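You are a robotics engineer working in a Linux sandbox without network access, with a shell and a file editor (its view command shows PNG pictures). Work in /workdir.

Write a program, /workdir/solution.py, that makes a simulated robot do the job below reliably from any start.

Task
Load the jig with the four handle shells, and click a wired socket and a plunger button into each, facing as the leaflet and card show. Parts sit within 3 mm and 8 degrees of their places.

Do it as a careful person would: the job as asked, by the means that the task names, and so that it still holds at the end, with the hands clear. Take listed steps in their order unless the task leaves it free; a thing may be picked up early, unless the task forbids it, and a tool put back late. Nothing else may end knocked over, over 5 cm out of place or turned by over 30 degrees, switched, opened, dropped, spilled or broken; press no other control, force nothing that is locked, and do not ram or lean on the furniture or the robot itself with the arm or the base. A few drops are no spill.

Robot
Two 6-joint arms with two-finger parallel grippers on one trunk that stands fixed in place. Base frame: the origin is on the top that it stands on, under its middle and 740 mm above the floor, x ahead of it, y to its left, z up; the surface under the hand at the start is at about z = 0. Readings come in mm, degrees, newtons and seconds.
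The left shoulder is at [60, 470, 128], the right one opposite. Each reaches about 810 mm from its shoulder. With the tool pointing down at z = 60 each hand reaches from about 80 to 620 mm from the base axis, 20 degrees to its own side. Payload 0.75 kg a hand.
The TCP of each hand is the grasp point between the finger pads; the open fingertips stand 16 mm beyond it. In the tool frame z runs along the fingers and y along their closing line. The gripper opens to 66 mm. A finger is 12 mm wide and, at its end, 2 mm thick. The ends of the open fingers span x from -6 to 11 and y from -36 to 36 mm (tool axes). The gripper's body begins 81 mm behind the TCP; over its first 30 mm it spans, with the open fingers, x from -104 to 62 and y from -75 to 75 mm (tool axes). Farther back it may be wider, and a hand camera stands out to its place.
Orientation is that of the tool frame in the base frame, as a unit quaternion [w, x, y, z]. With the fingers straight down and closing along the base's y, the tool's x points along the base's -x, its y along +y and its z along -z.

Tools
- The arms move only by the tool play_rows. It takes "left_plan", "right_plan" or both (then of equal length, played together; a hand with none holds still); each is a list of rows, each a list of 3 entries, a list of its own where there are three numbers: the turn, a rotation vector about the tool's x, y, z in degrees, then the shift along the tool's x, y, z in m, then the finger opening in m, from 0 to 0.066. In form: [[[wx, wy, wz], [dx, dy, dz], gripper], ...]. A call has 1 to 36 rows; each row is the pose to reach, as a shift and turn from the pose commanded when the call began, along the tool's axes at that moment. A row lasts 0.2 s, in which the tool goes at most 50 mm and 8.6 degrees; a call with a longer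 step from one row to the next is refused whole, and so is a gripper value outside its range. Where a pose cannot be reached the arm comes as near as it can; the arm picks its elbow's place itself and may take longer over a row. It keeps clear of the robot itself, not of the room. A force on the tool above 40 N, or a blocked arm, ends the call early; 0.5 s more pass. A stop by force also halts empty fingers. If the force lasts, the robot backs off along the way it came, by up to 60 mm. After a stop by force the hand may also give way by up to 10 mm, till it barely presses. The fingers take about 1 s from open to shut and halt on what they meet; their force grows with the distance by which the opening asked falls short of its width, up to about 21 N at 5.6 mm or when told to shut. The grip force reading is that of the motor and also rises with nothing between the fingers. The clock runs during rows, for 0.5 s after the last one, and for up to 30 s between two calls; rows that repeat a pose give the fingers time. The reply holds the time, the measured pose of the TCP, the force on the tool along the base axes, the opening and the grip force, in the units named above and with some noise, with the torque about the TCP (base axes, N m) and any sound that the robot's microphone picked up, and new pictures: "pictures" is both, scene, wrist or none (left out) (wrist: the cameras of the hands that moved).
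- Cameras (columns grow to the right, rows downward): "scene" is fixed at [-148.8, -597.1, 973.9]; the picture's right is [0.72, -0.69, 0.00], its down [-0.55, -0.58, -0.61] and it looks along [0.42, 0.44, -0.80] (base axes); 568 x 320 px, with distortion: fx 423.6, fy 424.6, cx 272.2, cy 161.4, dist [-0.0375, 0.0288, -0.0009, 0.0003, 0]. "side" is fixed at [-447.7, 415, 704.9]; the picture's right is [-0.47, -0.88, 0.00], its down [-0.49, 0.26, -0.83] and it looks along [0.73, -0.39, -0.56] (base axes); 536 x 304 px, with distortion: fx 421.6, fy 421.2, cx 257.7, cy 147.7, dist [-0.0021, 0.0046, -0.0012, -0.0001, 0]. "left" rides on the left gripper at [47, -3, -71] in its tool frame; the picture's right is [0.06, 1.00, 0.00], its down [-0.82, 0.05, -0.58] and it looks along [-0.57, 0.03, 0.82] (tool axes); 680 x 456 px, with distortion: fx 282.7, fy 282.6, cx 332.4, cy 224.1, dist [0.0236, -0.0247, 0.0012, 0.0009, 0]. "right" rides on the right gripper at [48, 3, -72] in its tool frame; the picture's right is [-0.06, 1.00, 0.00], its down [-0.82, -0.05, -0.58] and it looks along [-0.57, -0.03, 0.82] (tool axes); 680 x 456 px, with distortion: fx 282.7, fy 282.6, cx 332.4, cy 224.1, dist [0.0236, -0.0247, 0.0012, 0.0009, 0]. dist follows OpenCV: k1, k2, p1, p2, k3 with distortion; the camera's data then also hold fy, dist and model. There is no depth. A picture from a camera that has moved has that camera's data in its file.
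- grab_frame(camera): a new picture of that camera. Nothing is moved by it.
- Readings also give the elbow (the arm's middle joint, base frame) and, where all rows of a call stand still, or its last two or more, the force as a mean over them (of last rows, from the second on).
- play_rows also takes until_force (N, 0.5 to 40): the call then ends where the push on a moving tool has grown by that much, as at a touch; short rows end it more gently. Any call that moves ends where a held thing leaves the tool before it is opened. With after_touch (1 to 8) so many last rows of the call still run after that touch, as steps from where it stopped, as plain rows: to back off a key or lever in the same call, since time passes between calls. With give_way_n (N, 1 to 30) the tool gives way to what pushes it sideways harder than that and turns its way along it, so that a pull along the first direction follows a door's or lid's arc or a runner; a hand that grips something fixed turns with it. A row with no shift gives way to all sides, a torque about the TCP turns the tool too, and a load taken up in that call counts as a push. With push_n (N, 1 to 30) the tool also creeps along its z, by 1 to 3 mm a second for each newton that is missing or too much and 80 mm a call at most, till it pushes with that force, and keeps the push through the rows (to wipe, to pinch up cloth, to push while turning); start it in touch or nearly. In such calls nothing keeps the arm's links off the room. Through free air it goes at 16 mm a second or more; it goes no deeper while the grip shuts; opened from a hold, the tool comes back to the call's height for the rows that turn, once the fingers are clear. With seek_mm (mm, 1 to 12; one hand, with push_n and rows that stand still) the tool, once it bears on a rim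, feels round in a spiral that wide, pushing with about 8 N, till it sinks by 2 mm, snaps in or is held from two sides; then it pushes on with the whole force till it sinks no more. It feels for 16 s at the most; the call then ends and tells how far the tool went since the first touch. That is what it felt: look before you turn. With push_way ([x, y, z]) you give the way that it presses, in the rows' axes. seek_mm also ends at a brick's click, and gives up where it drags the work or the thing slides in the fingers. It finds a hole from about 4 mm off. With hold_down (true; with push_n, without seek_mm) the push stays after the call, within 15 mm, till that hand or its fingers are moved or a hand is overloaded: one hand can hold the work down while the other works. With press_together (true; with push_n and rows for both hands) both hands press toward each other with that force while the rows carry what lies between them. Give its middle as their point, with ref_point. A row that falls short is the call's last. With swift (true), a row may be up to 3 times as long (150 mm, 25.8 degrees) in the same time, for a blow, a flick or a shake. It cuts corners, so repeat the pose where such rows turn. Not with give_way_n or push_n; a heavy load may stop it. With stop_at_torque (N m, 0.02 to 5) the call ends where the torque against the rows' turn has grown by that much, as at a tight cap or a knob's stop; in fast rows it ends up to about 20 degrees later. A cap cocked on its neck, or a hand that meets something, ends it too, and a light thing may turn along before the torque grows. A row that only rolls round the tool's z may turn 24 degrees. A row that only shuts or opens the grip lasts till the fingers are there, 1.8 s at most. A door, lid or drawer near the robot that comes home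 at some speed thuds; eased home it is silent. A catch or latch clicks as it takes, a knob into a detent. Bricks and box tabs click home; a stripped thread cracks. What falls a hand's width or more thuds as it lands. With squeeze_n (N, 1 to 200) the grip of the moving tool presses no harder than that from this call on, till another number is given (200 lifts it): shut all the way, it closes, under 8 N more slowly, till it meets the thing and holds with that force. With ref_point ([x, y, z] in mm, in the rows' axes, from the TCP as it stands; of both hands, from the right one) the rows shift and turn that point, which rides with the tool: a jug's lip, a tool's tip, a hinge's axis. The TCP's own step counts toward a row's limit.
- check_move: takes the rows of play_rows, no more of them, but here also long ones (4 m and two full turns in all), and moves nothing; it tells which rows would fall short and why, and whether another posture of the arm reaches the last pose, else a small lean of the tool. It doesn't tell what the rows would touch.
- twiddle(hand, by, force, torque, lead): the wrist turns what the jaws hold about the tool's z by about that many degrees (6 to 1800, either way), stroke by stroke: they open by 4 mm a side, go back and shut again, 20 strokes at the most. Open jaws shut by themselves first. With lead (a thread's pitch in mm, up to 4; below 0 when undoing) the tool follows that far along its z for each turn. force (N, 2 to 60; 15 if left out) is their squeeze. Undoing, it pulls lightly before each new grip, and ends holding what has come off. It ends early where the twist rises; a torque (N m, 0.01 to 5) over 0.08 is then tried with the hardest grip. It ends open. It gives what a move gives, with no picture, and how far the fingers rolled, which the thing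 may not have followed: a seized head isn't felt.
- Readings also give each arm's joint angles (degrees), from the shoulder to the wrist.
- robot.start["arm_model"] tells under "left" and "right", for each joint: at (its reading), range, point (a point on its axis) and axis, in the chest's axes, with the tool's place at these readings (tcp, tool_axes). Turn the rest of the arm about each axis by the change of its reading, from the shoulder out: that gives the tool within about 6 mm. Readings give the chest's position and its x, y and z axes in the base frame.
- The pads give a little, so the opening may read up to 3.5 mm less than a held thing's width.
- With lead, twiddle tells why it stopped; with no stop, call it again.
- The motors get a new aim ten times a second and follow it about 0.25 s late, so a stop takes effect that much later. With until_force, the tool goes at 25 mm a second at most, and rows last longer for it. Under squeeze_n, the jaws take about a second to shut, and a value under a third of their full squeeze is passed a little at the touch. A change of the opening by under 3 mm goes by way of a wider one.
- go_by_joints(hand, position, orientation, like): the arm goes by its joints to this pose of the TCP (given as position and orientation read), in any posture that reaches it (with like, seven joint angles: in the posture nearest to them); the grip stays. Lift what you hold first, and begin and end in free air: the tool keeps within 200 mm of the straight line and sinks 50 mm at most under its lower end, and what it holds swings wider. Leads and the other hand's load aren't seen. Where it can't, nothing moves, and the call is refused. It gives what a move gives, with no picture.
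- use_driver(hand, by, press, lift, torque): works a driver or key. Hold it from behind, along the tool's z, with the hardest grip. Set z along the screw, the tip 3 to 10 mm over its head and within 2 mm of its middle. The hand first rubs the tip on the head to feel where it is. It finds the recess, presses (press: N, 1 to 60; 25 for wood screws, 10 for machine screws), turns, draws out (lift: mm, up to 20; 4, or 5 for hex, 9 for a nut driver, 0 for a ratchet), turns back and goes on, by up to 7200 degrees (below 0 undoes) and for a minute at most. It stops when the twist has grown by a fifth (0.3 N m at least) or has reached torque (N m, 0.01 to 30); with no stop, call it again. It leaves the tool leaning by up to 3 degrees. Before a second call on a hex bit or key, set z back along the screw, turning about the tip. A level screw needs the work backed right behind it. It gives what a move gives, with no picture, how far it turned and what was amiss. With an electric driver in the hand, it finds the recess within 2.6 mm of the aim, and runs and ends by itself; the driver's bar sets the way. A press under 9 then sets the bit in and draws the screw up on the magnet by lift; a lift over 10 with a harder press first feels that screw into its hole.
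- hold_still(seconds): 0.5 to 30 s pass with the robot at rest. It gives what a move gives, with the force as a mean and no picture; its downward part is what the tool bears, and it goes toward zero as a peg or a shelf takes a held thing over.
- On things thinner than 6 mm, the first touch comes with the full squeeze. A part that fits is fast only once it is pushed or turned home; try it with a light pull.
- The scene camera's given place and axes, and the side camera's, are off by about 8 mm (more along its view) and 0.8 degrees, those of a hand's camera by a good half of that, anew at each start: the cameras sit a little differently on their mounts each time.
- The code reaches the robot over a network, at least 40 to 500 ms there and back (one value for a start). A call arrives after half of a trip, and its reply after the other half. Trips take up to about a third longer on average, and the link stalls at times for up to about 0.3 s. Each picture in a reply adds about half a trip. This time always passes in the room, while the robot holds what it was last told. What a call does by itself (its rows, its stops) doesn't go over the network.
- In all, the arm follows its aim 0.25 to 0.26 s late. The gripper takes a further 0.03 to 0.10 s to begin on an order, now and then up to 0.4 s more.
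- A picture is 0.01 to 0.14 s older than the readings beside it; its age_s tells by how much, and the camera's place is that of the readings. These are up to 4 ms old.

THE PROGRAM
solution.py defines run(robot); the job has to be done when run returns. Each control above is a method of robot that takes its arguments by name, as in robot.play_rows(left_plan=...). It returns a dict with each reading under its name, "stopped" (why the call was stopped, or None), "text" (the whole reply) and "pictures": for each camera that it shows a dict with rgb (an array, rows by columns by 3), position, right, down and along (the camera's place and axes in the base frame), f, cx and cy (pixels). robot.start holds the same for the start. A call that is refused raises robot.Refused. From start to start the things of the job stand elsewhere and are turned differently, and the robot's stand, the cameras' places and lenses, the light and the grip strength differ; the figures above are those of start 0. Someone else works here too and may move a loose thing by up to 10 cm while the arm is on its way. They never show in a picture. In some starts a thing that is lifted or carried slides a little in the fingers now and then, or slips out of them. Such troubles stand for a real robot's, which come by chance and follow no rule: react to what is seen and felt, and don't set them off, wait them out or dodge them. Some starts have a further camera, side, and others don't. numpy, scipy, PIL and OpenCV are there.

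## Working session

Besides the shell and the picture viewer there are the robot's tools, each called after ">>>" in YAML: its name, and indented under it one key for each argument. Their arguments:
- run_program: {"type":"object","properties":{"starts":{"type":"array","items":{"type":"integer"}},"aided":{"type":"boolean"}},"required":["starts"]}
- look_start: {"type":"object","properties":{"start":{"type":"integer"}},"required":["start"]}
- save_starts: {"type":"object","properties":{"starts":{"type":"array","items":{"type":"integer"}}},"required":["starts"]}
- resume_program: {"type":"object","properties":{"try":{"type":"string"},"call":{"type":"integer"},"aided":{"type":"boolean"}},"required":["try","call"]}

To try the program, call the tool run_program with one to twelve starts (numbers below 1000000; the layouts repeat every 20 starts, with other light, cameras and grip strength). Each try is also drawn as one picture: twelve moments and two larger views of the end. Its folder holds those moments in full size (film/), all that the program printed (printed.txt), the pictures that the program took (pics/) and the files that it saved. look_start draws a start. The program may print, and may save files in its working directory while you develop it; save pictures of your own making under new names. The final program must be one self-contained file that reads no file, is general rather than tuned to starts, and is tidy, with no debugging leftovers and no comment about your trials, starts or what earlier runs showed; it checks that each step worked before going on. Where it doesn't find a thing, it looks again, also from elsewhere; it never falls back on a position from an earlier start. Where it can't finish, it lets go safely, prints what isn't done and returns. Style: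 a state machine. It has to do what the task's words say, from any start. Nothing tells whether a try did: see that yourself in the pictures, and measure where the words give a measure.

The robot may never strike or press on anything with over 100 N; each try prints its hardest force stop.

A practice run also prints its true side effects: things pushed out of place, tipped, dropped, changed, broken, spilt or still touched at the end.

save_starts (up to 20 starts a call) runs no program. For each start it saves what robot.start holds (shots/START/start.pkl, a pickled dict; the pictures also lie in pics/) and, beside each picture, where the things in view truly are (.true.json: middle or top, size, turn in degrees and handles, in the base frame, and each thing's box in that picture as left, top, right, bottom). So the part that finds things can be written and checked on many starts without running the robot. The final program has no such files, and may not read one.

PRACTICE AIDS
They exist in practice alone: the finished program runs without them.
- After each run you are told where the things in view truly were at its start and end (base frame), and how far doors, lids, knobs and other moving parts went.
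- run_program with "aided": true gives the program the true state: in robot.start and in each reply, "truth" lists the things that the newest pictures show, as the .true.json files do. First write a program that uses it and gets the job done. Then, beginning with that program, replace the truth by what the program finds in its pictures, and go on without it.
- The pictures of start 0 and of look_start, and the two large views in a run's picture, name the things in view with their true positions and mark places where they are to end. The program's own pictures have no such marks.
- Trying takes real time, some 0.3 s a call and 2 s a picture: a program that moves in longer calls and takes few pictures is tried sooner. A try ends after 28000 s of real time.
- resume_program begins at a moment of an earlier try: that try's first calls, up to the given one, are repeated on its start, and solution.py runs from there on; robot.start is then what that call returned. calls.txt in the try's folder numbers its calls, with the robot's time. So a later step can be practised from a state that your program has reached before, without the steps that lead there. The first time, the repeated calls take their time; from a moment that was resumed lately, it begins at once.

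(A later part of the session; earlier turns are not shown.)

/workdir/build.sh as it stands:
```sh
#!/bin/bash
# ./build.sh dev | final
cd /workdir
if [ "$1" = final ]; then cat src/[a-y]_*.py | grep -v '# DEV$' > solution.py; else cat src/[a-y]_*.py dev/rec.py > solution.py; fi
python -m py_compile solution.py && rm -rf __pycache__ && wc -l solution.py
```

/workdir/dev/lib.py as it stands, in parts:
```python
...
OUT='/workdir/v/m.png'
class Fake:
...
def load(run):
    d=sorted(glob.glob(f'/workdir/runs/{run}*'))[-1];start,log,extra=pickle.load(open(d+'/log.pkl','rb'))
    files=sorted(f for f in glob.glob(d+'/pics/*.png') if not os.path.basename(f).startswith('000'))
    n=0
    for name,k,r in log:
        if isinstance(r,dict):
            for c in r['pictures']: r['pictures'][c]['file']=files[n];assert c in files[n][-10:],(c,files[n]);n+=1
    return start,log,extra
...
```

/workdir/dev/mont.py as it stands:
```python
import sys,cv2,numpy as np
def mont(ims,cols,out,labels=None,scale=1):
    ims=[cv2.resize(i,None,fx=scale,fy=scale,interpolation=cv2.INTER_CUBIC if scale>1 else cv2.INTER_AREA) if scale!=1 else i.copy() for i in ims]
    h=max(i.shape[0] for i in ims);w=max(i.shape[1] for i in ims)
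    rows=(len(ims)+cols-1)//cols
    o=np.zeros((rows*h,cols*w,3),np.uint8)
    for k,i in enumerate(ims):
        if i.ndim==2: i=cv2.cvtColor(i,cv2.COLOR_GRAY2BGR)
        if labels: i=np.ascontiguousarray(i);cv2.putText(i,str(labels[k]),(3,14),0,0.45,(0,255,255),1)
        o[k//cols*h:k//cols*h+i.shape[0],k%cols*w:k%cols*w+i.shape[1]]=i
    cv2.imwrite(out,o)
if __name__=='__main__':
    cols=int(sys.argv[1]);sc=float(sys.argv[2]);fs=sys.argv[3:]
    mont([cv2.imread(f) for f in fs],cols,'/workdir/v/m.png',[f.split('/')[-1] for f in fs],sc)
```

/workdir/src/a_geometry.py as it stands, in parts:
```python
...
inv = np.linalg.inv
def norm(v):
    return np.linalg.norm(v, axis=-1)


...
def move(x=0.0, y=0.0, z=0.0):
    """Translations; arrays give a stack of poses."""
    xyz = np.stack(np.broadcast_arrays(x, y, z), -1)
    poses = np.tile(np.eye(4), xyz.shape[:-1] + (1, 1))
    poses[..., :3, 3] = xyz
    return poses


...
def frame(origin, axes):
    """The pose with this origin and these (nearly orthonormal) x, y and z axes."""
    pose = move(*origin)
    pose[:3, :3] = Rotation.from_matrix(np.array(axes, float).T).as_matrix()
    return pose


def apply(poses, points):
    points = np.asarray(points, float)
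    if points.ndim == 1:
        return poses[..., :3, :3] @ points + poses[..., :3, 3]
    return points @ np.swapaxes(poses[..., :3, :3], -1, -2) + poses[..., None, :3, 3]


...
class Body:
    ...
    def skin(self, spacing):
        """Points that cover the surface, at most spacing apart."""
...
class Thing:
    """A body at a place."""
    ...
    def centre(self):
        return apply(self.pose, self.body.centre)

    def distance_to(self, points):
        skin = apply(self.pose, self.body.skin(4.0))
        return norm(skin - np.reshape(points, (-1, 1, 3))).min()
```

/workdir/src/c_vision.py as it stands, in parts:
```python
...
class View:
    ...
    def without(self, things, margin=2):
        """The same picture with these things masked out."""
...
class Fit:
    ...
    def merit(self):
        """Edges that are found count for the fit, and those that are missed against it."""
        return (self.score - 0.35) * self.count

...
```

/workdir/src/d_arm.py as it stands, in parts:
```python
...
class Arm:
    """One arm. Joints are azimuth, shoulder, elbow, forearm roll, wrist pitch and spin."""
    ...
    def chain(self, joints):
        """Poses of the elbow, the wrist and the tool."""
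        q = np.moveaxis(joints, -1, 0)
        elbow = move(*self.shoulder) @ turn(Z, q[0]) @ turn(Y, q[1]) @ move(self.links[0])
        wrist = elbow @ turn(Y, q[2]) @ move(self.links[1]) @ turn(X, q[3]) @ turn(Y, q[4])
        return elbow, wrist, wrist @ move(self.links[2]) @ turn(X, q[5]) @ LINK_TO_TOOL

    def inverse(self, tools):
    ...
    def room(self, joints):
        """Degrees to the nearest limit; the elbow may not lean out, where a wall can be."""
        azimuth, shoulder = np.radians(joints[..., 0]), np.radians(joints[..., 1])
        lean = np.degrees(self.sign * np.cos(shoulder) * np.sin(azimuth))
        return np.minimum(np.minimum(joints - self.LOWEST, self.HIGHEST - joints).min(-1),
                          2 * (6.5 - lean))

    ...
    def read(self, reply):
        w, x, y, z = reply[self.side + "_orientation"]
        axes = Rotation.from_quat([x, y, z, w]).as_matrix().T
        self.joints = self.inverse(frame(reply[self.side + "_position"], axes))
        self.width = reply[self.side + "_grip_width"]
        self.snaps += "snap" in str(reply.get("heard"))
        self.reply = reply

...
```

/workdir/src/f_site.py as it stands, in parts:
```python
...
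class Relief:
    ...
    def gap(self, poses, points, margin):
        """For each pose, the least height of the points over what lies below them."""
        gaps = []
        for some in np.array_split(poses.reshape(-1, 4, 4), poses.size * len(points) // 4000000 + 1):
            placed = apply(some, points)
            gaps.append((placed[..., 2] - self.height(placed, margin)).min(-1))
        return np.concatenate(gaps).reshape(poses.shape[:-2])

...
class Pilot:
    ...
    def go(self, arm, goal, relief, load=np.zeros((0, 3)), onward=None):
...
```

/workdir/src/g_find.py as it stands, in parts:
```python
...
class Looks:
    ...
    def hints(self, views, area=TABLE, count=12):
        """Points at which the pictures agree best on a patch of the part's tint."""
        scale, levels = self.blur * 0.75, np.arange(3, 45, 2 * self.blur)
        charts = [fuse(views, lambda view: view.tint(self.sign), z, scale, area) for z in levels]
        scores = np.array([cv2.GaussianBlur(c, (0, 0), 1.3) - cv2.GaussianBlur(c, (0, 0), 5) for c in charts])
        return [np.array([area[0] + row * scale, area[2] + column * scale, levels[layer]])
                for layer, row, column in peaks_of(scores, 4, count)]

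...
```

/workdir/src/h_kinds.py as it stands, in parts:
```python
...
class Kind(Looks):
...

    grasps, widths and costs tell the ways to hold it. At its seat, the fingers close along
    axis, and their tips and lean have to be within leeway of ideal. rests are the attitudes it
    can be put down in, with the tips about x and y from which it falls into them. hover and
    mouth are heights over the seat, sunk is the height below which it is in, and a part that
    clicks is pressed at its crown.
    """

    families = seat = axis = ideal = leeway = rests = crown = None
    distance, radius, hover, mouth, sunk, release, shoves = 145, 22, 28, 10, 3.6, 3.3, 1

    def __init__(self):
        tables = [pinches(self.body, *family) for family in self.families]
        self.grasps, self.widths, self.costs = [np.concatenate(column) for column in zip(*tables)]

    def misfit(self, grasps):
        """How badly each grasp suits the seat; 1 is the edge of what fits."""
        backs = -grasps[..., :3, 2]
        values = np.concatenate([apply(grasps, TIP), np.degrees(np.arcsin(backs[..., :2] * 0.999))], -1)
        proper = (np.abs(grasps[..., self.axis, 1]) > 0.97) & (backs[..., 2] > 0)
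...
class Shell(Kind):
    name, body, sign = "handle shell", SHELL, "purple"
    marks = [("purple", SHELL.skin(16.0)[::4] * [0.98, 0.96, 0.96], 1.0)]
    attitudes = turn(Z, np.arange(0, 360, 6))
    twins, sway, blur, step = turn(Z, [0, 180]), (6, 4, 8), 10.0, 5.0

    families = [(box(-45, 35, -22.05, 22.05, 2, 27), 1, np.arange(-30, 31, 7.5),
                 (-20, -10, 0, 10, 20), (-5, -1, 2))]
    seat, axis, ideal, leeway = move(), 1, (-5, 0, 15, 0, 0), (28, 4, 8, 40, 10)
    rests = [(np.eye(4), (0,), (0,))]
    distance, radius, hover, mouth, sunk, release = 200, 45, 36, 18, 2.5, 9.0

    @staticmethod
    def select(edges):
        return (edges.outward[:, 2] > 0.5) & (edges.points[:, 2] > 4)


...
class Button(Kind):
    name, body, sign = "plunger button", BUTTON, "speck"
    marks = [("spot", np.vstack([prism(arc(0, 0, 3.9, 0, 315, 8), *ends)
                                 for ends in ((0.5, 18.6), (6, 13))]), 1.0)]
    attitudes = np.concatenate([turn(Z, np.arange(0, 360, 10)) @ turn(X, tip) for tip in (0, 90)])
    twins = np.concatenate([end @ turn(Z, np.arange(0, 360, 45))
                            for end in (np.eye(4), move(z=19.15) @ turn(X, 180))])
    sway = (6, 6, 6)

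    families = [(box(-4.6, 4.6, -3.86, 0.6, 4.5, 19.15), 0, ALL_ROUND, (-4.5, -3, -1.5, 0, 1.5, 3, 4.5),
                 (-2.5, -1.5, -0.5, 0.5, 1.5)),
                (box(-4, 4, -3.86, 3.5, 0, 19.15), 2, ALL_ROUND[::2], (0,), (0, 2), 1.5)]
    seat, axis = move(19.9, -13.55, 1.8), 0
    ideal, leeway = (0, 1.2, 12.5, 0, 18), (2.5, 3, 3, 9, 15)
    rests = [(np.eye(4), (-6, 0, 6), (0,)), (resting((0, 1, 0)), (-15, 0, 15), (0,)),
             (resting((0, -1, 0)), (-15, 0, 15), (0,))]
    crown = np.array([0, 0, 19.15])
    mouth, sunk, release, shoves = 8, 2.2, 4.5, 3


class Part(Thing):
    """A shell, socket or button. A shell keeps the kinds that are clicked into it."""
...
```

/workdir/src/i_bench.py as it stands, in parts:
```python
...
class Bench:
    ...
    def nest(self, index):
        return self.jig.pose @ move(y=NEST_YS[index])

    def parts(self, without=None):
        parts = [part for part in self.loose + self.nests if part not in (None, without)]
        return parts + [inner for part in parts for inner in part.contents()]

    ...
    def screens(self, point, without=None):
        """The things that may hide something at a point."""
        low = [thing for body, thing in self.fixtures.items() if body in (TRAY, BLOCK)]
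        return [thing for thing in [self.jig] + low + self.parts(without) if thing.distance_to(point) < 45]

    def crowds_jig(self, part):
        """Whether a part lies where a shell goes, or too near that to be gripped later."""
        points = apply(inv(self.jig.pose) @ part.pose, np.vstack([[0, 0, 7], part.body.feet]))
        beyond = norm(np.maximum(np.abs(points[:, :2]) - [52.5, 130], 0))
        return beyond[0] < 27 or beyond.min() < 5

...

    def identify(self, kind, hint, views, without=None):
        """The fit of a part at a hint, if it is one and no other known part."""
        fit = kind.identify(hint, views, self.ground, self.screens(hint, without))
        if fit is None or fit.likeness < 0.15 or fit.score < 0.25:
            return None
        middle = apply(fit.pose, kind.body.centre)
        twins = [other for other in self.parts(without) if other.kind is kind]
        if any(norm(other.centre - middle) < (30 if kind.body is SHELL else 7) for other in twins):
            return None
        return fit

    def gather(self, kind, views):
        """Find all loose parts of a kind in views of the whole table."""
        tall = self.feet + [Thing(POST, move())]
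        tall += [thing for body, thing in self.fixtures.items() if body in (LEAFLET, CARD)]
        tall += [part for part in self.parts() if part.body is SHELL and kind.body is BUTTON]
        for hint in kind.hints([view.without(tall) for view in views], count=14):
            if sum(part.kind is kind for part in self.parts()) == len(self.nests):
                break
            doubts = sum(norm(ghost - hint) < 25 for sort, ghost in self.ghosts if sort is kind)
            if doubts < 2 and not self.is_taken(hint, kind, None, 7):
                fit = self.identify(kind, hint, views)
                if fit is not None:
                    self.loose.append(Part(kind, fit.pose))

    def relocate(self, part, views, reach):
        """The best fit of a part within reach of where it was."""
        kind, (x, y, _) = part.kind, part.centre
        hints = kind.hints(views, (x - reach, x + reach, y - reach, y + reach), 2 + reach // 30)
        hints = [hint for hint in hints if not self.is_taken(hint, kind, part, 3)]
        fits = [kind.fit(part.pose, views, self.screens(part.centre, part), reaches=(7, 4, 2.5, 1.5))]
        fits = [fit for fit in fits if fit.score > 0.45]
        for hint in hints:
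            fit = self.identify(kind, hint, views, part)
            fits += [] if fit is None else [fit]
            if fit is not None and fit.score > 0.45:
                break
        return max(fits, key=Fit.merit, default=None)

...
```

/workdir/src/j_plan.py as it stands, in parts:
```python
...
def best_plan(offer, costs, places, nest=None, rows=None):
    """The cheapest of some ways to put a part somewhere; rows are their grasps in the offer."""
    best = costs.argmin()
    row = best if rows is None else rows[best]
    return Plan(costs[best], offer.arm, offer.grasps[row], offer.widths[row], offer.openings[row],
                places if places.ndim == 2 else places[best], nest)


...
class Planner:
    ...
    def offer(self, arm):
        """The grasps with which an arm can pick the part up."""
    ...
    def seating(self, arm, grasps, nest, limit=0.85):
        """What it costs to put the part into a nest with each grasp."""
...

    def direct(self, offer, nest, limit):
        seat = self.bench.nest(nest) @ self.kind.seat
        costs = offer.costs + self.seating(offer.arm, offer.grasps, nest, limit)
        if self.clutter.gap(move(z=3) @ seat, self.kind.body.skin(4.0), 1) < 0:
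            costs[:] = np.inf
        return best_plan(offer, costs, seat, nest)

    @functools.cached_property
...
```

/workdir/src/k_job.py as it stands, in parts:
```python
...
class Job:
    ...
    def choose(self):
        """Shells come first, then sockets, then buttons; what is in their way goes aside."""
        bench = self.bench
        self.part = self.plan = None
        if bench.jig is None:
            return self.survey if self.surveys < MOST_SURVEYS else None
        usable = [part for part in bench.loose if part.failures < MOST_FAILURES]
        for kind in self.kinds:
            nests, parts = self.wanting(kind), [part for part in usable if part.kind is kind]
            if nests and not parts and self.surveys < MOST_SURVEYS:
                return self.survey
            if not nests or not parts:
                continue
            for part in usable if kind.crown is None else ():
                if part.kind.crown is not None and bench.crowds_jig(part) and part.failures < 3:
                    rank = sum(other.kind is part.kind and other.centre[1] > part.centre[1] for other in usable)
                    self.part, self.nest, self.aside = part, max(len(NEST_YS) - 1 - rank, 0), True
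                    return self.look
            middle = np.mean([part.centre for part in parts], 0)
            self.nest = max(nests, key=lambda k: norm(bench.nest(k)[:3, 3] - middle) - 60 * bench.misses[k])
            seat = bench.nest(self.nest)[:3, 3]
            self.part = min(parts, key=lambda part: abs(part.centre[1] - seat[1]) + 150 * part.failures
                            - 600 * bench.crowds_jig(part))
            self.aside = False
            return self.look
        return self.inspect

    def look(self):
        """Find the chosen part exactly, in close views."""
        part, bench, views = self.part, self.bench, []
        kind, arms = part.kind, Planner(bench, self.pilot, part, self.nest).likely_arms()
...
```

```bash
cd /workdir && cat > dev/ed.py <<'E'
def sub(f,a,b):
    f='/workdir/src/'+f;s=open(f).read();assert s.count(a)==1,(f,a,s.count(a));open(f,'w').write(s.replace(a,b))
def between(f,a,b,new):
    f='/workdir/src/'+f;s=open(f).read();i=s.index(a);j=s.index(b,i+1);open(f,'w').write(s[:i]+new+s[j:])
E
cd dev && python - <<'E'
from ed import *
between('i_bench.py','    def identify(','    def gather(','''    def identify(self, kind, hint, views, without=None):
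        """The fit of a part at a hint, if it looks like one."""
        fit = kind.identify(hint, views, self.ground, self.screens(hint, without))
        return fit if fit and fit.likeness > 0.15 and fit.score > 0.25 else None

    def same_as(self, kind, fit, without=None):
        """The known part that a fit shows once more, if there is one."""
        middle = apply(fit.pose, kind.body.centre)
        return next((other for other in self.parts(without)
                     if other.kind is kind and norm(other.centre - middle) < kind.spacing), None)

''')
sub('i_bench.py','''                if fit is not None:
                    self.loose.append(Part(kind, fit.pose))
''','''                same = fit and self.same_as(kind, fit)
                if fit and not same:
                    self.loose.append(Part(kind, fit.pose))
                    merits[self.loose[-1]] = fit.merit()
                elif fit and fit.merit() > merits.get(same, np.inf):
                    same.pose, merits[same] = fit.pose, fit.merit()
''')
sub('i_bench.py','''        for hint in kind.hints([view.without(tall)''','''        merits = {}
        for hint in kind.hints([view.without(tall)''')
sub('i_bench.py','''            fits += [] if fit is None else [fit]
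            if fit is not None and fit.score > 0.45:
                break
''','''            if fit and not self.same_as(kind, fit, part):
                fits.append(fit)
                if fit.score > 0.45:
                    break
''')
sub('h_kinds.py','''    families = seat = axis = ideal = leeway = rests = crown = None
    distance, radius, hover, mouth, sunk, release, shoves = 145, 22, 28, 10, 3.6, 3.3, 1
''','''    families = seat = axis = ideal = leeway = rests = crown = None
    distance, radius, spacing = 145, 22, 16
    hover, mouth, sunk, release, shoves = 28, 10, 3.6, 3.3, 1
''')
sub('h_kinds.py','''    distance, radius, hover, mouth, sunk, release = 200, 45, 36, 18, 2.5, 9.0
''','''    distance, radius, spacing = 200, 45, 35
    hover, mouth, sunk, release = 36, 18, 2.5, 9.0
''')
sub('h_kinds.py','    mouth, sunk, release, shoves = 8, 2.2, 4.5, 3\n','    spacing, mouth, sunk, release, shoves = 9, 8, 2.2, 4.5, 3\n')
sub('j_plan.py','''    def direct(self, offer, nest, limit):
        seat = self.bench.nest(nest) @ self.kind.seat
        costs = offer.costs + self.seating(offer.arm, offer.grasps, nest, limit)
        if self.clutter.gap(move(z=3) @ seat, self.kind.body.skin(4.0), 1) < 0:
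            costs[:] = np.inf
        return best_plan(offer, costs, seat, nest)
''','''    def is_blocked(self, nest):
        """Whether another loose part lies where this one would go."""
        seat = self.bench.nest(nest) @ self.kind.seat
        return self.clutter.gap(move(z=3) @ seat, self.kind.body.skin(4.0), 1) < 0

    def direct(self, offer, nest, limit):
        costs = offer.costs + self.seating(offer.arm, offer.grasps, nest, limit)
        if self.is_blocked(nest):
            costs[:] = np.inf
        return best_plan(offer, costs, self.bench.nest(nest) @ self.kind.seat, nest)
''')
sub('k_job.py','''            middle = np.mean([part.centre for part in parts], 0)
            self.nest = max(nests, key=lambda k: norm(bench.nest(k)[:3, 3] - middle) - 60 * bench.misses[k])
            seat = bench.nest(self.nest)[:3, 3]
            self.part = min(parts, key=lambda part: abs(part.centre[1] - seat[1]) + 150 * part.failures
                            - 600 * bench.crowds_jig(part))
            self.aside = False
            return self.look
''','''            middle = np.mean([part.centre for part in parts], 0)
            self.nest = max(nests, key=lambda k: norm(bench.nest(k)[:3, 3] - middle) - 60 * bench.misses[k])
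            seat = Thing(kind.body, bench.nest(self.nest) @ kind.seat)
            self.part = min(parts, key=lambda part: abs(part.centre[1] - seat.centre[1])
                            + 150 * part.failures - 400 * bench.crowds_jig(part))
            blockers = [part for part in usable
                        if seat.distance_to(apply(part.pose, part.body.skin(8.0))) < 5]
            if blockers and self.part not in blockers:
                self.part = blockers[0]
            self.aside = self.part.kind is not kind
            return self.look
''')
E
cd .. && ./build.sh dev
```

```text
2152 solution.py
```

>>> run_program:
  starts: [41]

```text
start 41: the program crashed; ended at 678 s after 512 calls; force stops 0; side effects: none; picture: runs/013_start41/film.png
truly, at the start (base frame, mm): handle shell middle [129.0, 26.0, 14.0], turned 150.0 degrees; handle shell middle [175.0, 291.0, 24.0], turned -86.0 degrees; handle shell middle [280.0, 287.0, 24.0], turned -94.0 degrees; handle shell middle [475.0, 22.0, 14.0], turned 119.0 degrees; wired socket middle [442.0, -190.0, 2.0], turned 65.0 degrees; plunger button middle [329.0, -121.0, 20.0], turned -94.0 degrees; wired socket middle [229.0, -55.0, 2.0], turned -96.0 degrees; plunger button middle [411.0, -363.0, 10.0], turned -1.0 degrees; wired socket middle [148.0, -190.0, 2.0], turned -24.0 degrees; plunger button middle [336.0, -92.0, 20.0], turned 62.0 degrees; wired socket middle [454.0, -249.0, 2.0], turned 95.0 degrees; plunger button middle [386.0, -334.0, 10.0], turned 97.0 degrees; long parts block middle [233.0, -267.0, 14.0], turned -113.0 degrees; narrow foam tray middle [246.0, 293.0, 8.0], turned -96.0 degrees; detail card middle [666.0, -297.0, 133.0], turned -90.0 degrees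; leaflet middle [644.0, 83.0, 133.0], turned -88.0 degrees
truly, at the end (base frame, mm): handle shell middle [318.0, -104.0, 24.0], turned 0.0 degrees; handle shell middle [175.0, 292.0, 24.0], turned -86.0 degrees; handle shell middle [317.0, 41.0, 24.0], turned 0.0 degrees; handle shell middle [317.0, -31.0, 24.0], turned 0.0 degrees; wired socket middle [442.0, -190.0, 2.0], turned 65.0 degrees; plunger button middle [365.0, -135.0, 14.0], turned -131.0 degrees; wired socket middle [229.0, -55.0, 2.0], turned -96.0 degrees; plunger button middle [411.0, -363.0, 10.0], turned -1.0 degrees; wired socket middle [148.0, -190.0, 2.0], turned -24.0 degrees; plunger button middle [171.0, -112.0, 10.0], turned 23.0 degrees; wired socket middle [454.0, -249.0, 2.0], turned 95.0 degrees; plunger button middle [386.0, -334.0, 10.0], turned 97.0 degrees; narrow foam tray middle [246.0, 293.0, 8.0], turned -96.0 degrees; long parts block middle [233.0, -267.0, 14.0], turned -113.0 degrees; detail card middle [666.0, -297.0, 133.0], turned -90.0 degrees
r arm on something outside); the commanded pose is now the measured one
look: the left arm was stopped: stopped in row 2 (left hand): the arm was blocked (upper arm on something outside); the commanded pose is now the measured one
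look: the left arm was stopped: stopped in row 2 (left hand): the arm was blocked (upper arm on something outside); the commanded pose is now the measured one
look: the left arm was stopped: stopped in row 2 (left hand): the arm was blocked (upper arm on something outside); the commanded pose is now the measured one
look: the left arm was stopped: stopped in row 2 (left hand): the arm was blocked (upper arm on something outside); the commanded pose is now the measured one
look: the left arm was stopped: stopped in row 2 (left hand): the arm was blocked (upper arm on something outside); the commanded pose is now the measured one
survey: the left arm was stopped: stopped in row 2 (left hand): the arm was blocked (upper arm on something outside); the commanded pose is now the measured one
Traceback (most recent call last):
  File "solution.py", line 2147, in run
    try: _run(r)
         ~~~~^^^
  File "solution.py", line 2127, in run
    Job(robot).run()
    ~~~~~~~~~~~~~~^^
  File "solution.py", line 1705, in run
    state = state()
  File "solution.py", line 1783, in survey
    bench.place_fixtures(self.rig.jig, views)
    ~~~~~~~~~~~~~~~~~~~~^^^^^^^^^^^^^^^^^^^^^
  File "solution.py", line 1391, in place_fixtures
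    fit = find_fixture(body, tint, [view.without(known) for view in views])
  File "solution.py", line 1128, in find_fixture
    chart = fuse(views, lambda view: view.tint(tint) - view.tint("table"), 0 if board else 8, 4)
  File "solution.py", line 1110, in fuse
    return (total / count).astype(np.float32)
           ^^^^^^^^^^^^^^^^^^^^^^
AttributeError: 'float' object has no attribute 'astype'
Traceback (most recent call last):
  File "solution.py", line 2149, in run
    finally: r.close()
             ~~~~~~~^^
  File "solution.py", line 2141, in close
    def close(s): pickle.dump((s.start,s.log,getattr(s,'extra',None)),open('log.pkl','wb'))
                  ~~~~~~~~~~~^^^^^^^^^^^^^^^^^^^^^^^^^^^^^^^^^^^^^^^^^^^^^^^^^^^^^^^^^^^^^^
AttributeError: Can't get local object 'Rec.__getattr__.<locals>.call'
```

```bash
cd /workdir && sed -i "s/pickle.dump((s.start,s.log,getattr(s,'extra',None))/pickle.dump((s.start,s.log,None)/" dev/rec.py && cut -c1-200 runs/013_start41/dev.txt | head -190
```

```text
[0] == survey None None None
[84] rig [317.8    6.12   0.13   0.57  -0.03   0.2   -1.47  -0.15  -2.77   1.79  -2.09  -5.53  -0.12   0.57   0.01   0.12   1.43   0.1   -0.52  -0.01   0.19   1.92  -0.8   -0.97
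   2.96   3.1   -7.66  -0.4   -0.33   0.26  -0.13  -1.43   0.4 ] [(9, 4), (9, 4)]
[84]   fixture [646.92  84.94 132.65] -88
[84]   fixture [ 669.03 -296.85  132.53] -90
[84]   fixture [245.45 296.2    7.94] -96
[84]   fixture [ 234.35 -267.08   13.98] -113
[84]   part handle shell [126.5  27.5  16.4] y151 up [0.01 0.08 1.  ]
[84]   part handle shell [483.3  15.4  20.3] y-53 up [-0.   -0.35  0.94]
[84]   part handle shell [175.1 292.4  23.8] y-86 up [-0.01  0.01  1.  ]
[84]   part handle shell [279.5 288.   23.1] y-94 up [-0.    0.01  1.  ]
[84]   part wired socket [230.1 -54.4   1.4] y-96 up [ 0.46 -0.    0.89]
[84]   part wired socket [ 149.  -189.6    2.8] y-26 up [0.52 0.1  0.85]
[84]   part wired socket [ 443.7 -189.     1.5] y65 up [0.51 0.05 0.86]
[84]   part wired socket [ 455.1 -247.8    1.6] y94 up [0.47 0.01 0.89]
[84]   part plunger button [226.9 -59.4   5.4] y-26 up [-0.31 -0.94 -0.13]
[84]   part plunger button [ 167.9 -200.6   12.8] y75 up [0.  1.  0.1]
[84]   part plunger button [ 412.4 -362.     9.2] y0 up [0.02 0.02 1.  ]
[84]   part plunger button [337.1 -90.7  19.4] y64 up [0.01 0.01 1.  ]
[84] == choose None None None
[84] == look plunger button 2 None
[92]   look [336.9 -91.2  19.6] y63 up [ 0.   -0.02  1.  ] score 0.79 n 131 moved [-0.53 -0.26  0.25 -1.28  0.37 -0.19]
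[92] == pick plunger button 2 None
[92]   plan right cost 3.5 w 9.2/18.7 tip [ 0.  -1.6 10.3] back [-0. -0.  1.] camx [0. 1. 0.] slant 1/0 -> nest None [ 170.  -110.     9.6] y24 up [0. 0. 1.] ease 100.58
[99]   hover 0.54 n 75 [0.22 0.29 0.04] [ 0.69 -0.2  -0.18]
[107]   grasp miss [-0.28  0.67 -0.64] width 8.0
[110]   held 0.57 0.57 n 41 w 8.0 [ 0.17  0.48 -0.4   1.58 -0.07  0.01] tip [-0.15 -2.08 11.43]
[110] == carry plunger button 2 right
[112] == set_down plunger button 2 right
[113]   held 0.65 0.65 n 42 w 8.0 [-0.29  0.61 -0.34 -0.62 -0.17  0.04] tip [ 0.16 -2.82 11.74]
[118]   down [ 0.55 -1.21 -0.3 ]
[120] == choose plunger button 2 right
[120] == look handle shell 0 None
[128]   look [474.9  23.7  12.7] y119 up [0. 0. 1.] score 0.76 n 512 moved [-11.39   5.82  -6.89   2.03 -30.29 168.96]
[128] == pick handle shell 0 None
[128]   plan left cost 3.3 w 44.1/53.6 tip [-4.7  0.  15.5] back [ 0.26 -0.    0.97] camx [-1.   0.   0.3] slant 15/15 -> nest 2 [317.8  42.1  23.5] y0 up [0. 0. 1.] ease 53.43
[135]   hover 0.81 n 372 [0.2  0.15 0.03] [ 0.04 -0.01  0.03]
[143]   grasp miss [ 0.31 -0.31 -0.1 ] width 42.4
[146]   held 0.64 0.64 n 425 w 42.4 [-0.54 -0.23 -0.77 -0.29 -0.63  0.21] tip [-4.29  0.17 16.46]
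[146] == carry handle shell 0 left
[149] == insert handle shell 0 left
[150]   held 0.59 0.59 n 423 w 42.4 [ 0.13  0.27  0.18 -0.74 -0.05 -0.1 ] tip [-4.41 -0.32 16.29]
[150]   jig 0.83 n 402 [-0.24  0.06 -0.05  0.07 -0.02 -0.01]
[154]   held 0.59 0.59 n 423 w 42.4 [-0.36  0.06 -0.32  0.21 -0.02  0.03] tip [-4.04 -0.32 16.61]
[154]   jig 0.84 n 398 [-0.38  0.05 -0.23  0.08 -0.02 -0.  ]
[159]    at [-0.63 -0.83 16.95] 0
[160]    at [ 0.9  -0.81 16.53] 0
[161]    at [-0.02  0.76  7.34] 0
[162]    at [0.32 0.51 2.65] 0
[163]    at [ 0.75 -0.14 -0.17] 0
[164]    end [ 0.76 -0.41 -0.37] 0
[166] == check_shell handle shell 0 left
[166] == look handle shell 0 left
[175]   look [318.7  41.8  23.6] y0 up [-0. -0.  1.] score 0.70 n 443 moved [ 0.87 -0.36  0.07 -0.16 -0.    0.08]
[175] == pick handle shell 0 left
[175]   plan right cost 0.3 w 44.1/53.6 tip [-5.1  0.  15.5] back [-0.13 -0.    0.99] camx [1.  0.  0.1] slant 8/8 -> nest 0 [ 318.1 -101.9   23.5] y0 up [0. 0. 1.] ease 85.42
[181]   hover 0.67 n 389 [-0.27  0.48  0.09] [0.25 0.27 0.04]
[189]   grasp miss [ 0.65  0.4  -2.41] width 42.4
[192]   held 0.56 0.56 n 412 w 42.4 [-0.23  0.47 -0.74 -0.51  0.73  0.24] tip [-4.81 -0.62 18.64]
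[192] == carry handle shell 0 right
[194] == insert handle shell 0 right
[195]   held 0.55 0.55 n 412 w 42.4 [ 0.52  0.18 -0.93  0.58 -0.86 -0.24] tip [-5.03 -0.62 19.66]
[195]   jig 0.79 n 321 [-0.13  0.51 -0.57  0.08  0.07 -0.01]
[199]   held 0.56 0.56 n 411 w 42.4 [-0.23  0.27  0.17  0.15 -0.15  0.03] tip [-4.75 -0.84 19.5 ]
[199]   jig 0.82 n 349 [-0.24  0.47 -0.31  0.05  0.04  0.03]
[204]    at [ 0.39 -0.59 17.73] 0
[205]    at [ 0.96  0.61 17.49] 0
[206]    at [ 1.74  2.41 15.91] 0
[207]    at [ 2.15  3.69 15.06] 0
[208]    at [ 2.57  4.76 13.82] 0
[209]    end [ 2.84  5.23 13.74] 0
[211]   held 0.34 0.34 n 406 w 42.4 [ 0.83 -0.17 -0.82 -0.89 -3.5  -0.02] tip [-4.34 -0.99 20.61]
[211]   jig 0.81 n 310 [-0.41  0.59 -0.41  0.07  0.09 -0.  ]
[216]    at [-0.31 -0.9  18.46] 0
[217]    at [-0.2  -0.87 13.9 ] 0
[218]    at [ 0.86 -0.27 13.73] 0
[219]    at [ 2.81  1.22 12.94] 0
[220]    at [ 3.51  1.82 11.07] 0
[221]    end [ 3.89  2.15 10.8 ] 0
[223]   held 0.29 0.29 n 408 w 42.4 [ 0.78 -0.21 -0.33 -1.38 -2.7   0.3 ] tip [-4.13 -1.25 21.13]
[223]   jig 0.75 n 279 [-0.14  0.32 -0.18  0.08  0.1   0.04]
[228]    at [-1.57  0.85 18.14] 0
[229]    at [-1.32  1.45 13.92] 0
[230]    at [-0.22  2.14 10.07] 0
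[231]    at [1.29 2.49 9.71] 0
[232]    at [1.78 2.26 9.44] 0
[233]    end [2.36 2.53 8.96] 0
[235]   held 0.30 0.30 n 405 w 42.4 [ 0.87 -0.46 -0.49 -0.7  -2.52 -0.42] tip [-4.27 -0.82 21.3 ]
[235]   jig 0.80 n 294 [-0.16  0.56 -0.25  0.08  0.12  0.01]
[240]    at [ 0.01 -0.13 18.21] 0
[241]    at [-0.98 -0.27 13.35] 0
[242]    at [-0.07  0.79 10.21] 0
[243]    at [0.52 1.49 8.67] 0
[244]    at [1.14 1.02 6.78] 0
[245]    end [1.43 1.27 6.11] 0
[247]   held 0.21 0.39 n 420 w 42.4 [  2.34  -0.29   4.86   0.18 -15.26  -0.13] tip [-2.06 -0.48 17.6 ]
[247]   jig 0.79 n 290 [-0.26  0.44 -0.29  0.05  0.12  0.01]
[249]    at [ 1.08  0.19 18.6 ] 0
[250]    at [ 1.61  1.36 17.42] 0
[251]    at [ 0.82  0.99 12.72] 0
[252]    at [ 1.14  1.1  11.13] 0
[253]    at [1.58 0.76 8.24] 0
[254]    end [1.65 0.79 8.17] 0
[256]   held 0.18 0.37 n 418 w 42.4 [  7.6    0.3    2.83   0.97 -13.31  -0.35] tip [-6.   -0.56 16.61]
[256]   jig 0.71 n 257 [ 0.02  0.36 -0.44  0.07  0.15  0.04]
[257]    at [-0.59  0.11 16.96] 0
[258]    at [-1.87  0.61 12.9 ] 0
[259]    at [-0.63  0.76 11.91] 0
[260]    at [-0.51  0.66 10.42] 0
[261]    at [-0.42  0.74  7.64] 0
[262]    end [-0.42  0.74  7.54] 0
[263] TROUBLE the handle shell doesn't go into its place
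[263] == recover handle shell 0 right
[265] == carry handle shell 0 right
[265]   replan right cost 3.2 w 44.1/53.6 tip [-6.  -0.6 16.6] back [ 0.46 -0.    0.89] camx [ 0.9  0.  -0.5] slant 27/27 -> nest None [456.  -88.1  13.5] y-96 up [0. 0. 1.] ease 71.35
[267] == set_down handle shell 0 right
[268]   held 0.13 0.29 n 407 w 42.4 [  4.19  -0.06   3.56   0.11 -13.59   0.07] tip [-6.83 -0.46 15.07]
[273]   down [-1.02  0.93  3.58]
[275] == choose handle shell 0 right
[275] == look handle shell 0 None
[284]   look [128.3  28.3  14.2] y151 up [-0.  0.  1.] score 0.65 n 473 moved [-1.29 -2.76 -2.   -4.29  0.8  -0.02]
[284] == pick handle shell 0 None
[284]   plan right cost 0.0 w 44.1/53.6 tip [-5.   0.  15.5] back [-0. -0.  1.] camx [-1.  0. -0.] slant 0/0 -> nest 0 [ 318.1 -101.9   23.5] y0 up [0. 0. 1.] ease 79.91
[289]   hover 0.62 n 367 [ 0.07  0.14 -0.01] [-0.24  0.53  0.  ]
[297]   grasp miss [ 0.67 -0.29  0.48] width 42.4
[300]   held 0.58 0.58 n 399 w 42.4 [ 0.5  -0.52 -0.01  0.14 -0.73  0.07] tip [-5.97  0.56 15.1 ]
[300] == carry handle shell 0 right
[303] == insert handle shell 0 right
[304]   held 0.52 0.52 n 395 w 42.4 [ 0.09  0.25 -0.18 -0.51  0.04 -0.02] tip [-6.07  0.17 15.28]
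[304]   jig 0.72 n 266 [-0.02 -0.16 -0.3   0.06  0.02  0.01]
[308]   held 0.52 0.52 n 394 w 42.4 [ 0.06  0.1  -0.08 -0.06  0.23 -0.02] tip [-6.19  0.05 15.33]
[308]   jig 0.80 n 259 [ 0.12  0.06 -0.07  0.02  0.01  0.02]
[311]    at [ 0.07  0.28 19.76] 0
[312]    at [ 0.52  0.47 14.97] 0
[313]    at [-1.24  0.38  9.13] 0
[314]    at [-0.75  0.72  6.45] 0
[315]    at [-0.29  0.78  5.96] 0
[316]    end [0.86 0.79 4.08] 0
[318]   held 0.28 0.37 n 407 w 42.4 [  0.65   0.21   3.11   0.31 -12.4    0.17] tip [-4.06 -0.06 13.41]
[318]   jig 0.78 n 252 [ 0.01  0.23 -0.13 -0.01 -0.02 -0.01]
[323]    at [ 1.32  0.5  19.35] 0
[324]    at [-2.38  0.1  14.18] 0
[325]    at [-3.89 -0.    8.81] 0
[326]    at [-2.85  1.39  7.1 ] 0
[327]    at [-2.59  1.24  6.7 ] 0
[328]    end [-1.92  1.08  5.79] 0
[330]   held 0.49 0.49 n 413 w 42.4 [ 0.45 -0.13 -0.63  0.   -2.57 -0.77] tip [-3.88  0.01 14.22]
[330]   jig 0.78 n 226 [ 0.15 -0.21 -0.35 -0.01 -0.01  0.02]
[335]    at [-0.35  0.48 16.78] 0
[336]    at [-1.33  1.82 12.7 ] 0
[337]    at [-2.14  2.08 11.32] 0
[338]    at [-2.75  2.85  8.36] 0
[339]    at [-2.76  2.39  7.75] 0
[340]    end [-2.85  1.59  5.94] 0
[342]   held 0.47 0.47 n 413 w 42.4 [ 0.72 -0.17  0.   -0.27 -2.33 -0.07] tip [-4.01  0.11 14.4 ]
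[342]   jig 0.79 n 238 [ 0.11 -0.23 -0.3   0.01  0.02  0.04]
[345]    at [-0.08 -1.   16.7 ] 0
[346]    at [-0.07 -0.31 14.5 ] 0
[347]    at [-2.48  1.2  10.11] 0
[348]    at [-3.07  2.15  8.32] 0
[349]    at [-3.31  2.05  6.63] 0
[350]    end [-2.85  1.74  6.12] 0
[352]   held 0.46 0.46 n 420 w 42.4 [ 0.54  0.19  0.06 -0.48 -1.65 -0.11] tip [-4.14 -0.2  14.46]
[352]   jig 0.79 n 237 [ 0.29 -0.17 -0.39 -0.   -0.01  0.05]
[357]    at [ 2.59  0.77 20.55] 0
[358]    at [-1.12 -2.27 12.89] 0
[359]    at [-1.4  -2.8   8.98] 0
[360]    at [ 0.28 -0.81  4.66] 0
[361]    at [-0.66 -0.05  2.29] 0
[362]    end [-0.85 -0.6  -1.2 ] 0
[364] == check_shell handle shell 0 right
[369]   jig 0.79 n 361 [ 0.32  0.08 -0.22  0.1   0.03  0.04]
[369]   shell 0.78 n 275 [ 0.91 -0.52 -0.15 -0.07  0.04 -0.05]
[369] == choose handle shell 0 right
[369] == look handle shell 1 None
[376]   look [456.3 -90.4  12.7] y-96 up [ 0. -0.  1.] score 0.73 n 502 moved [ 3.32 -0.46 -0.76 -0.23 -0.09  0.27]
[376] == pick handle shell 1 None
[376]   plan right cost 0.0 w 44.1/53.6 tip [-5.   0.  15.5] back [-0. -0.  1.] camx [-1.  0. -0.] slant 0/0 -> nest 1 [318.  -29.9  23.5] y0 up [0. 0. 1.] ease 60.50
[383]   hover 0.80 n 366 [-0.46 -0.11  0.06] [-0.01 -0.02 -0.01]
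[391]   grasp miss [-0.42 -1.15  0.84] width 42.4
[394]   held 0.66 0.66 n 400 w 42.4 [ 0.23  0.01 -0.42  0.48 -0.08  0.13] tip [-4.79  0.13 15.08]
[394] == carry handle shell 1 right
[396] == insert handle shell 1 right
[397]   held 0.59 0.59 n 400 w 42.4 [-0.19  0.12  0.01 -0.21  0.09  0.02] tip [-4.63 -0.04 15.07]
[397]   jig 0.77 n 274 [-0.08  0.02  0.26  0.01  0.02  0.02]
[401]   held 0.60 0.60 n 400 w 42.4 [ 0.74  0.36 -0.04  0.01 -0.25  0.01] tip [-5.3  -0.4  15.13]
[401]   jig 0.78 n 301 [ 0.19  0.21 -0.01  0.01  0.04  0.04]
[406]    at [ 0.1  -1.02 16.77] 0
[407]    at [ 2.09  0.82 14.68] 0
[408]    at [0.48 0.67 8.71] 0
```

View /workdir/runs/013_start41/film.png

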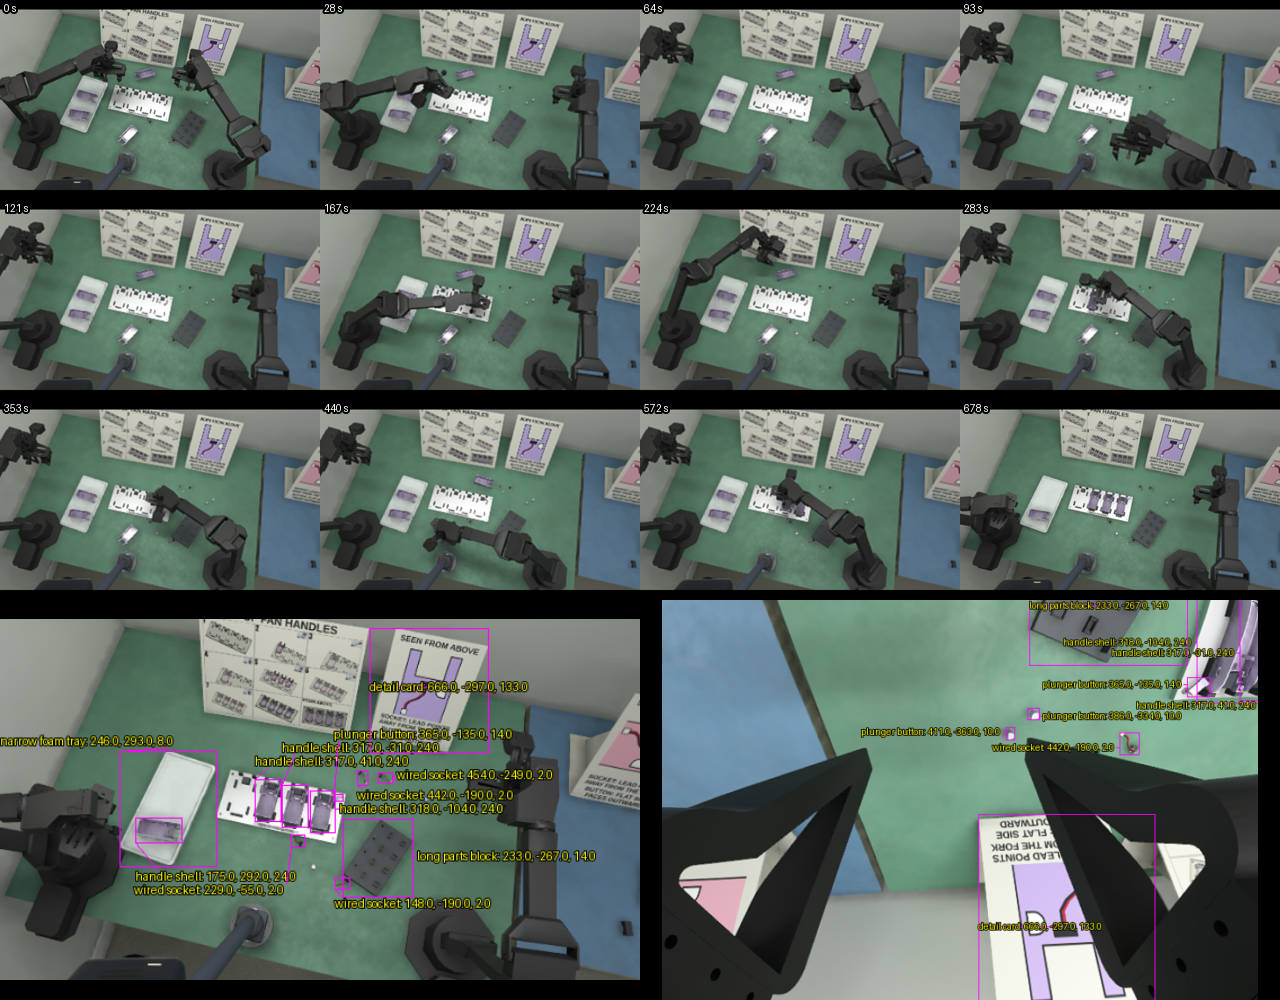

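```bash
cd /workdir && cut -c1-200 runs/013_start41/dev.txt | sed -n '191,260p' | grep -v '== recover' | cut -c1-170 | head -52; sed -n '486,494p' runs/013_start41/calls.txt | cut -c1-260; ls -la --time-style=full-iso runs/013_start41/pics | awk '{print $7,$9}' | grep png | sed -n '1p;5p;25p;45p;65p;$p'; uptime
```

```text
[409]    at [0.14 0.54 6.13] 0
[410]    at [-0.19 -0.24 -0.55] 0
[411]    end [-0.18 -0.04 -0.85] 0
[413] == check_shell handle shell 1 right
[418]   jig 0.77 n 486 [ 0.32 -0.04 -0.11  0.08  0.1   0.01]
[418]   shell 0.76 n 276 [-0.48  0.11  0.13  0.09 -0.07 -0.27]
[418] == choose handle shell 1 right
[418] == look handle shell 2 None
[428]   look [279.8 287.9  23.6] y-94 up [-0.  0.  1.] score 0.58 n 488 moved [ 0.02  0.23  0.53 -0.27  0.1  -0.05]
[428] == pick handle shell 2 None
[428]   plan left cost 0.0 w 44.1/53.6 tip [-5.   0.  15.5] back [-0. -0.  1.] camx [-1.  0. -0.] slant 0/0 -> nest 2 [317.8  42.1  23.5] y0 up [0. 0. 1.] ease 64.30
[433]   hover 0.68 n 366 [-0.23  0.1  -0.08] [-0.04 -0.32 -0.03]
[440]   grasp miss [-0.28  0.3   0.61] width 42.4
[443]   held 0.62 0.62 n 394 w 42.4 [ 0.41 -0.13 -0.32  0.07  0.04 -0.09] tip [-5.14  0.14 15.2 ]
[443] == carry handle shell 2 left
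[445] == insert handle shell 2 left
[446]   held 0.60 0.60 n 396 w 42.4 [ 0.44  0.15  0.19 -0.72  0.04  0.03] tip [-5.59 -0.2  15.01]
[446]   jig 0.58 n 299 [-0.23 -0.18  0.02  0.   -0.02 -0.  ]
[450]   held 0.61 0.61 n 397 w 42.4 [ 0.05  0.11 -0.02  0.34 -0.32  0.04] tip [-5.56 -0.22 15.06]
[450]   jig 0.64 n 316 [-0.38  0.   -0.17 -0.02  0.02 -0.02]
[454]    at [-0.32 -0.23 17.54] 0
[455]    at [ 0.81  1.24 12.72] 0
[456]    at [-0.11  0.11  7.13] 0
[457]    at [-0.39  0.26  2.64] 0
[458]    at [-0.11 -0.04 -0.66] 0
[459]    end [ 0.26 -0.43 -0.86] 0
[461] == check_shell handle shell 2 left
[466]   jig 0.74 n 398 [-0.22  0.06  0.09  0.02  0.05  0.  ]
[466]   shell 0.79 n 278 [-0.02 -0.12 -0.16  0.14 -0.26 -0.  ]
[466] == choose handle shell 2 left
[466] == look handle shell 3 None
[471] TROUBLE the left arm was stopped: stopped in row 6 (left hand): the arm was blocked (upper arm on something outside); the commanded pose is now the measured one
[471] == choose handle shell 3 None
[471] == look handle shell 3 None
[473] TROUBLE the left arm was stopped: stopped in row 2 (left hand): the arm was blocked (upper arm on something outside); the commanded pose is now the measured one
[473] == choose handle shell 3 None
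[473] == look handle shell 3 None
[475] TROUBLE the left arm was stopped: stopped in row 2 (left hand): the arm was blocked (upper arm on something outside); the commanded pose is now the measured one
[475] == choose handle shell 3 None
[475] == look handle shell 3 None
[477] TROUBLE the left arm was stopped: stopped in row 2 (left hand): the arm was blocked (upper arm on something outside); the commanded pose is now the measured one
[477] == choose handle shell 3 None
[477] == look handle shell 3 None
[479] TROUBLE the left arm was stopped: stopped in row 2 (left hand): the arm was blocked (upper arm on something outside); the commanded pose is now the measured one
[479] == choose handle shell 3 None
[479] == look handle shell 3 None
[481] TROUBLE the left arm was stopped: stopped in row 2 (left hand): the arm was blocked (upper arm on something outside); the commanded pose is now the measured one
[481] == choose handle shell 3 None
[481] == look handle shell 3 None
[483] TROUBLE the left arm was stopped: stopped in row 2 (left hand): the arm was blocked (upper arm on something outside); the commanded pose is now the measured one
[483] == choose handle shell 3 None
[483] == survey None 3 None
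486 673.6 s check_move
487 673.8 s check_move
488 674.7 s play_rows
489 674.9 s check_move
490 675.0 s check_move
491 675.2 s check_move
492 675.3 s check_move
493 675.4 s check_move
494 675.5 s check_move
00:00:00.000000000 000_left.png
00:00:00.000000000 007_left.png
00:00:00.000000000 086_right.png
00:00:00.000000000 231_right.png
00:00:00.000000000 425_right.png
00:00:00.000000000 514_left.png
 13:50:04 up  5:09,  0 users,  load average: 0.03, 0.02, 0.01
```

```bash
cd /workdir/dev && ls ../runs/013_start41/film; ls ../runs/013_start41/pics | tail -6; python - <<'E'
from lib import *
import json
start=pickle.load(open('/workdir/shots/1/start.pkl','rb'));a=Arm(Fake(start),'left')
for f in sorted(glob.glob('../runs/013_start41/pics/*left.json'))[-3:]:
    d=json.load(open(f));P=frame(d['position'],[d[k] for k in('right','down','along')])@inv(a.told_mount);q=a.inverse(P);print(f[-14:],P[:3,3],q,a.room(q),a.chain(q)[0][:3,3])
ims=[cv2.imread(f) for f in sorted(glob.glob('../runs/013_start41/film/*'))[-3:]];print([i.shape for i in ims]);mont(ims,2,OUT)
E
```

```text
00_0s.png
01_28s.png
02_64s.png
03_93s.png
04_121s.png
05_167s.png
06_224s.png
07_283s.png
08_353s.png
09_440s.png
10_572s.png
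11_678s.png
495_left.json
495_left.png
511_left.json
511_left.png
514_left.json
514_left.png
/495_left.json [316.05  39.44  61.99] [-59.97 -45.36  61.59   1.85  74.37 -57.22] 34.36029757221679 [167.57 283.92 345.46]
/511_left.json [292.76  42.23 102.86] [-65.78 -55.82  71.96  11.57  66.8  -50.81] 44.82187701407689 [130.49 313.28 380.87]
/514_left.json [170.95 252.83 133.36] [ -69.78  -91.88  112.31    8.55   78.13 -143.5 ] 9.481157574677788 [ 56.54 479.39 433.53]
[(400, 640, 3), (400, 640, 3), (400, 640, 3)]
```

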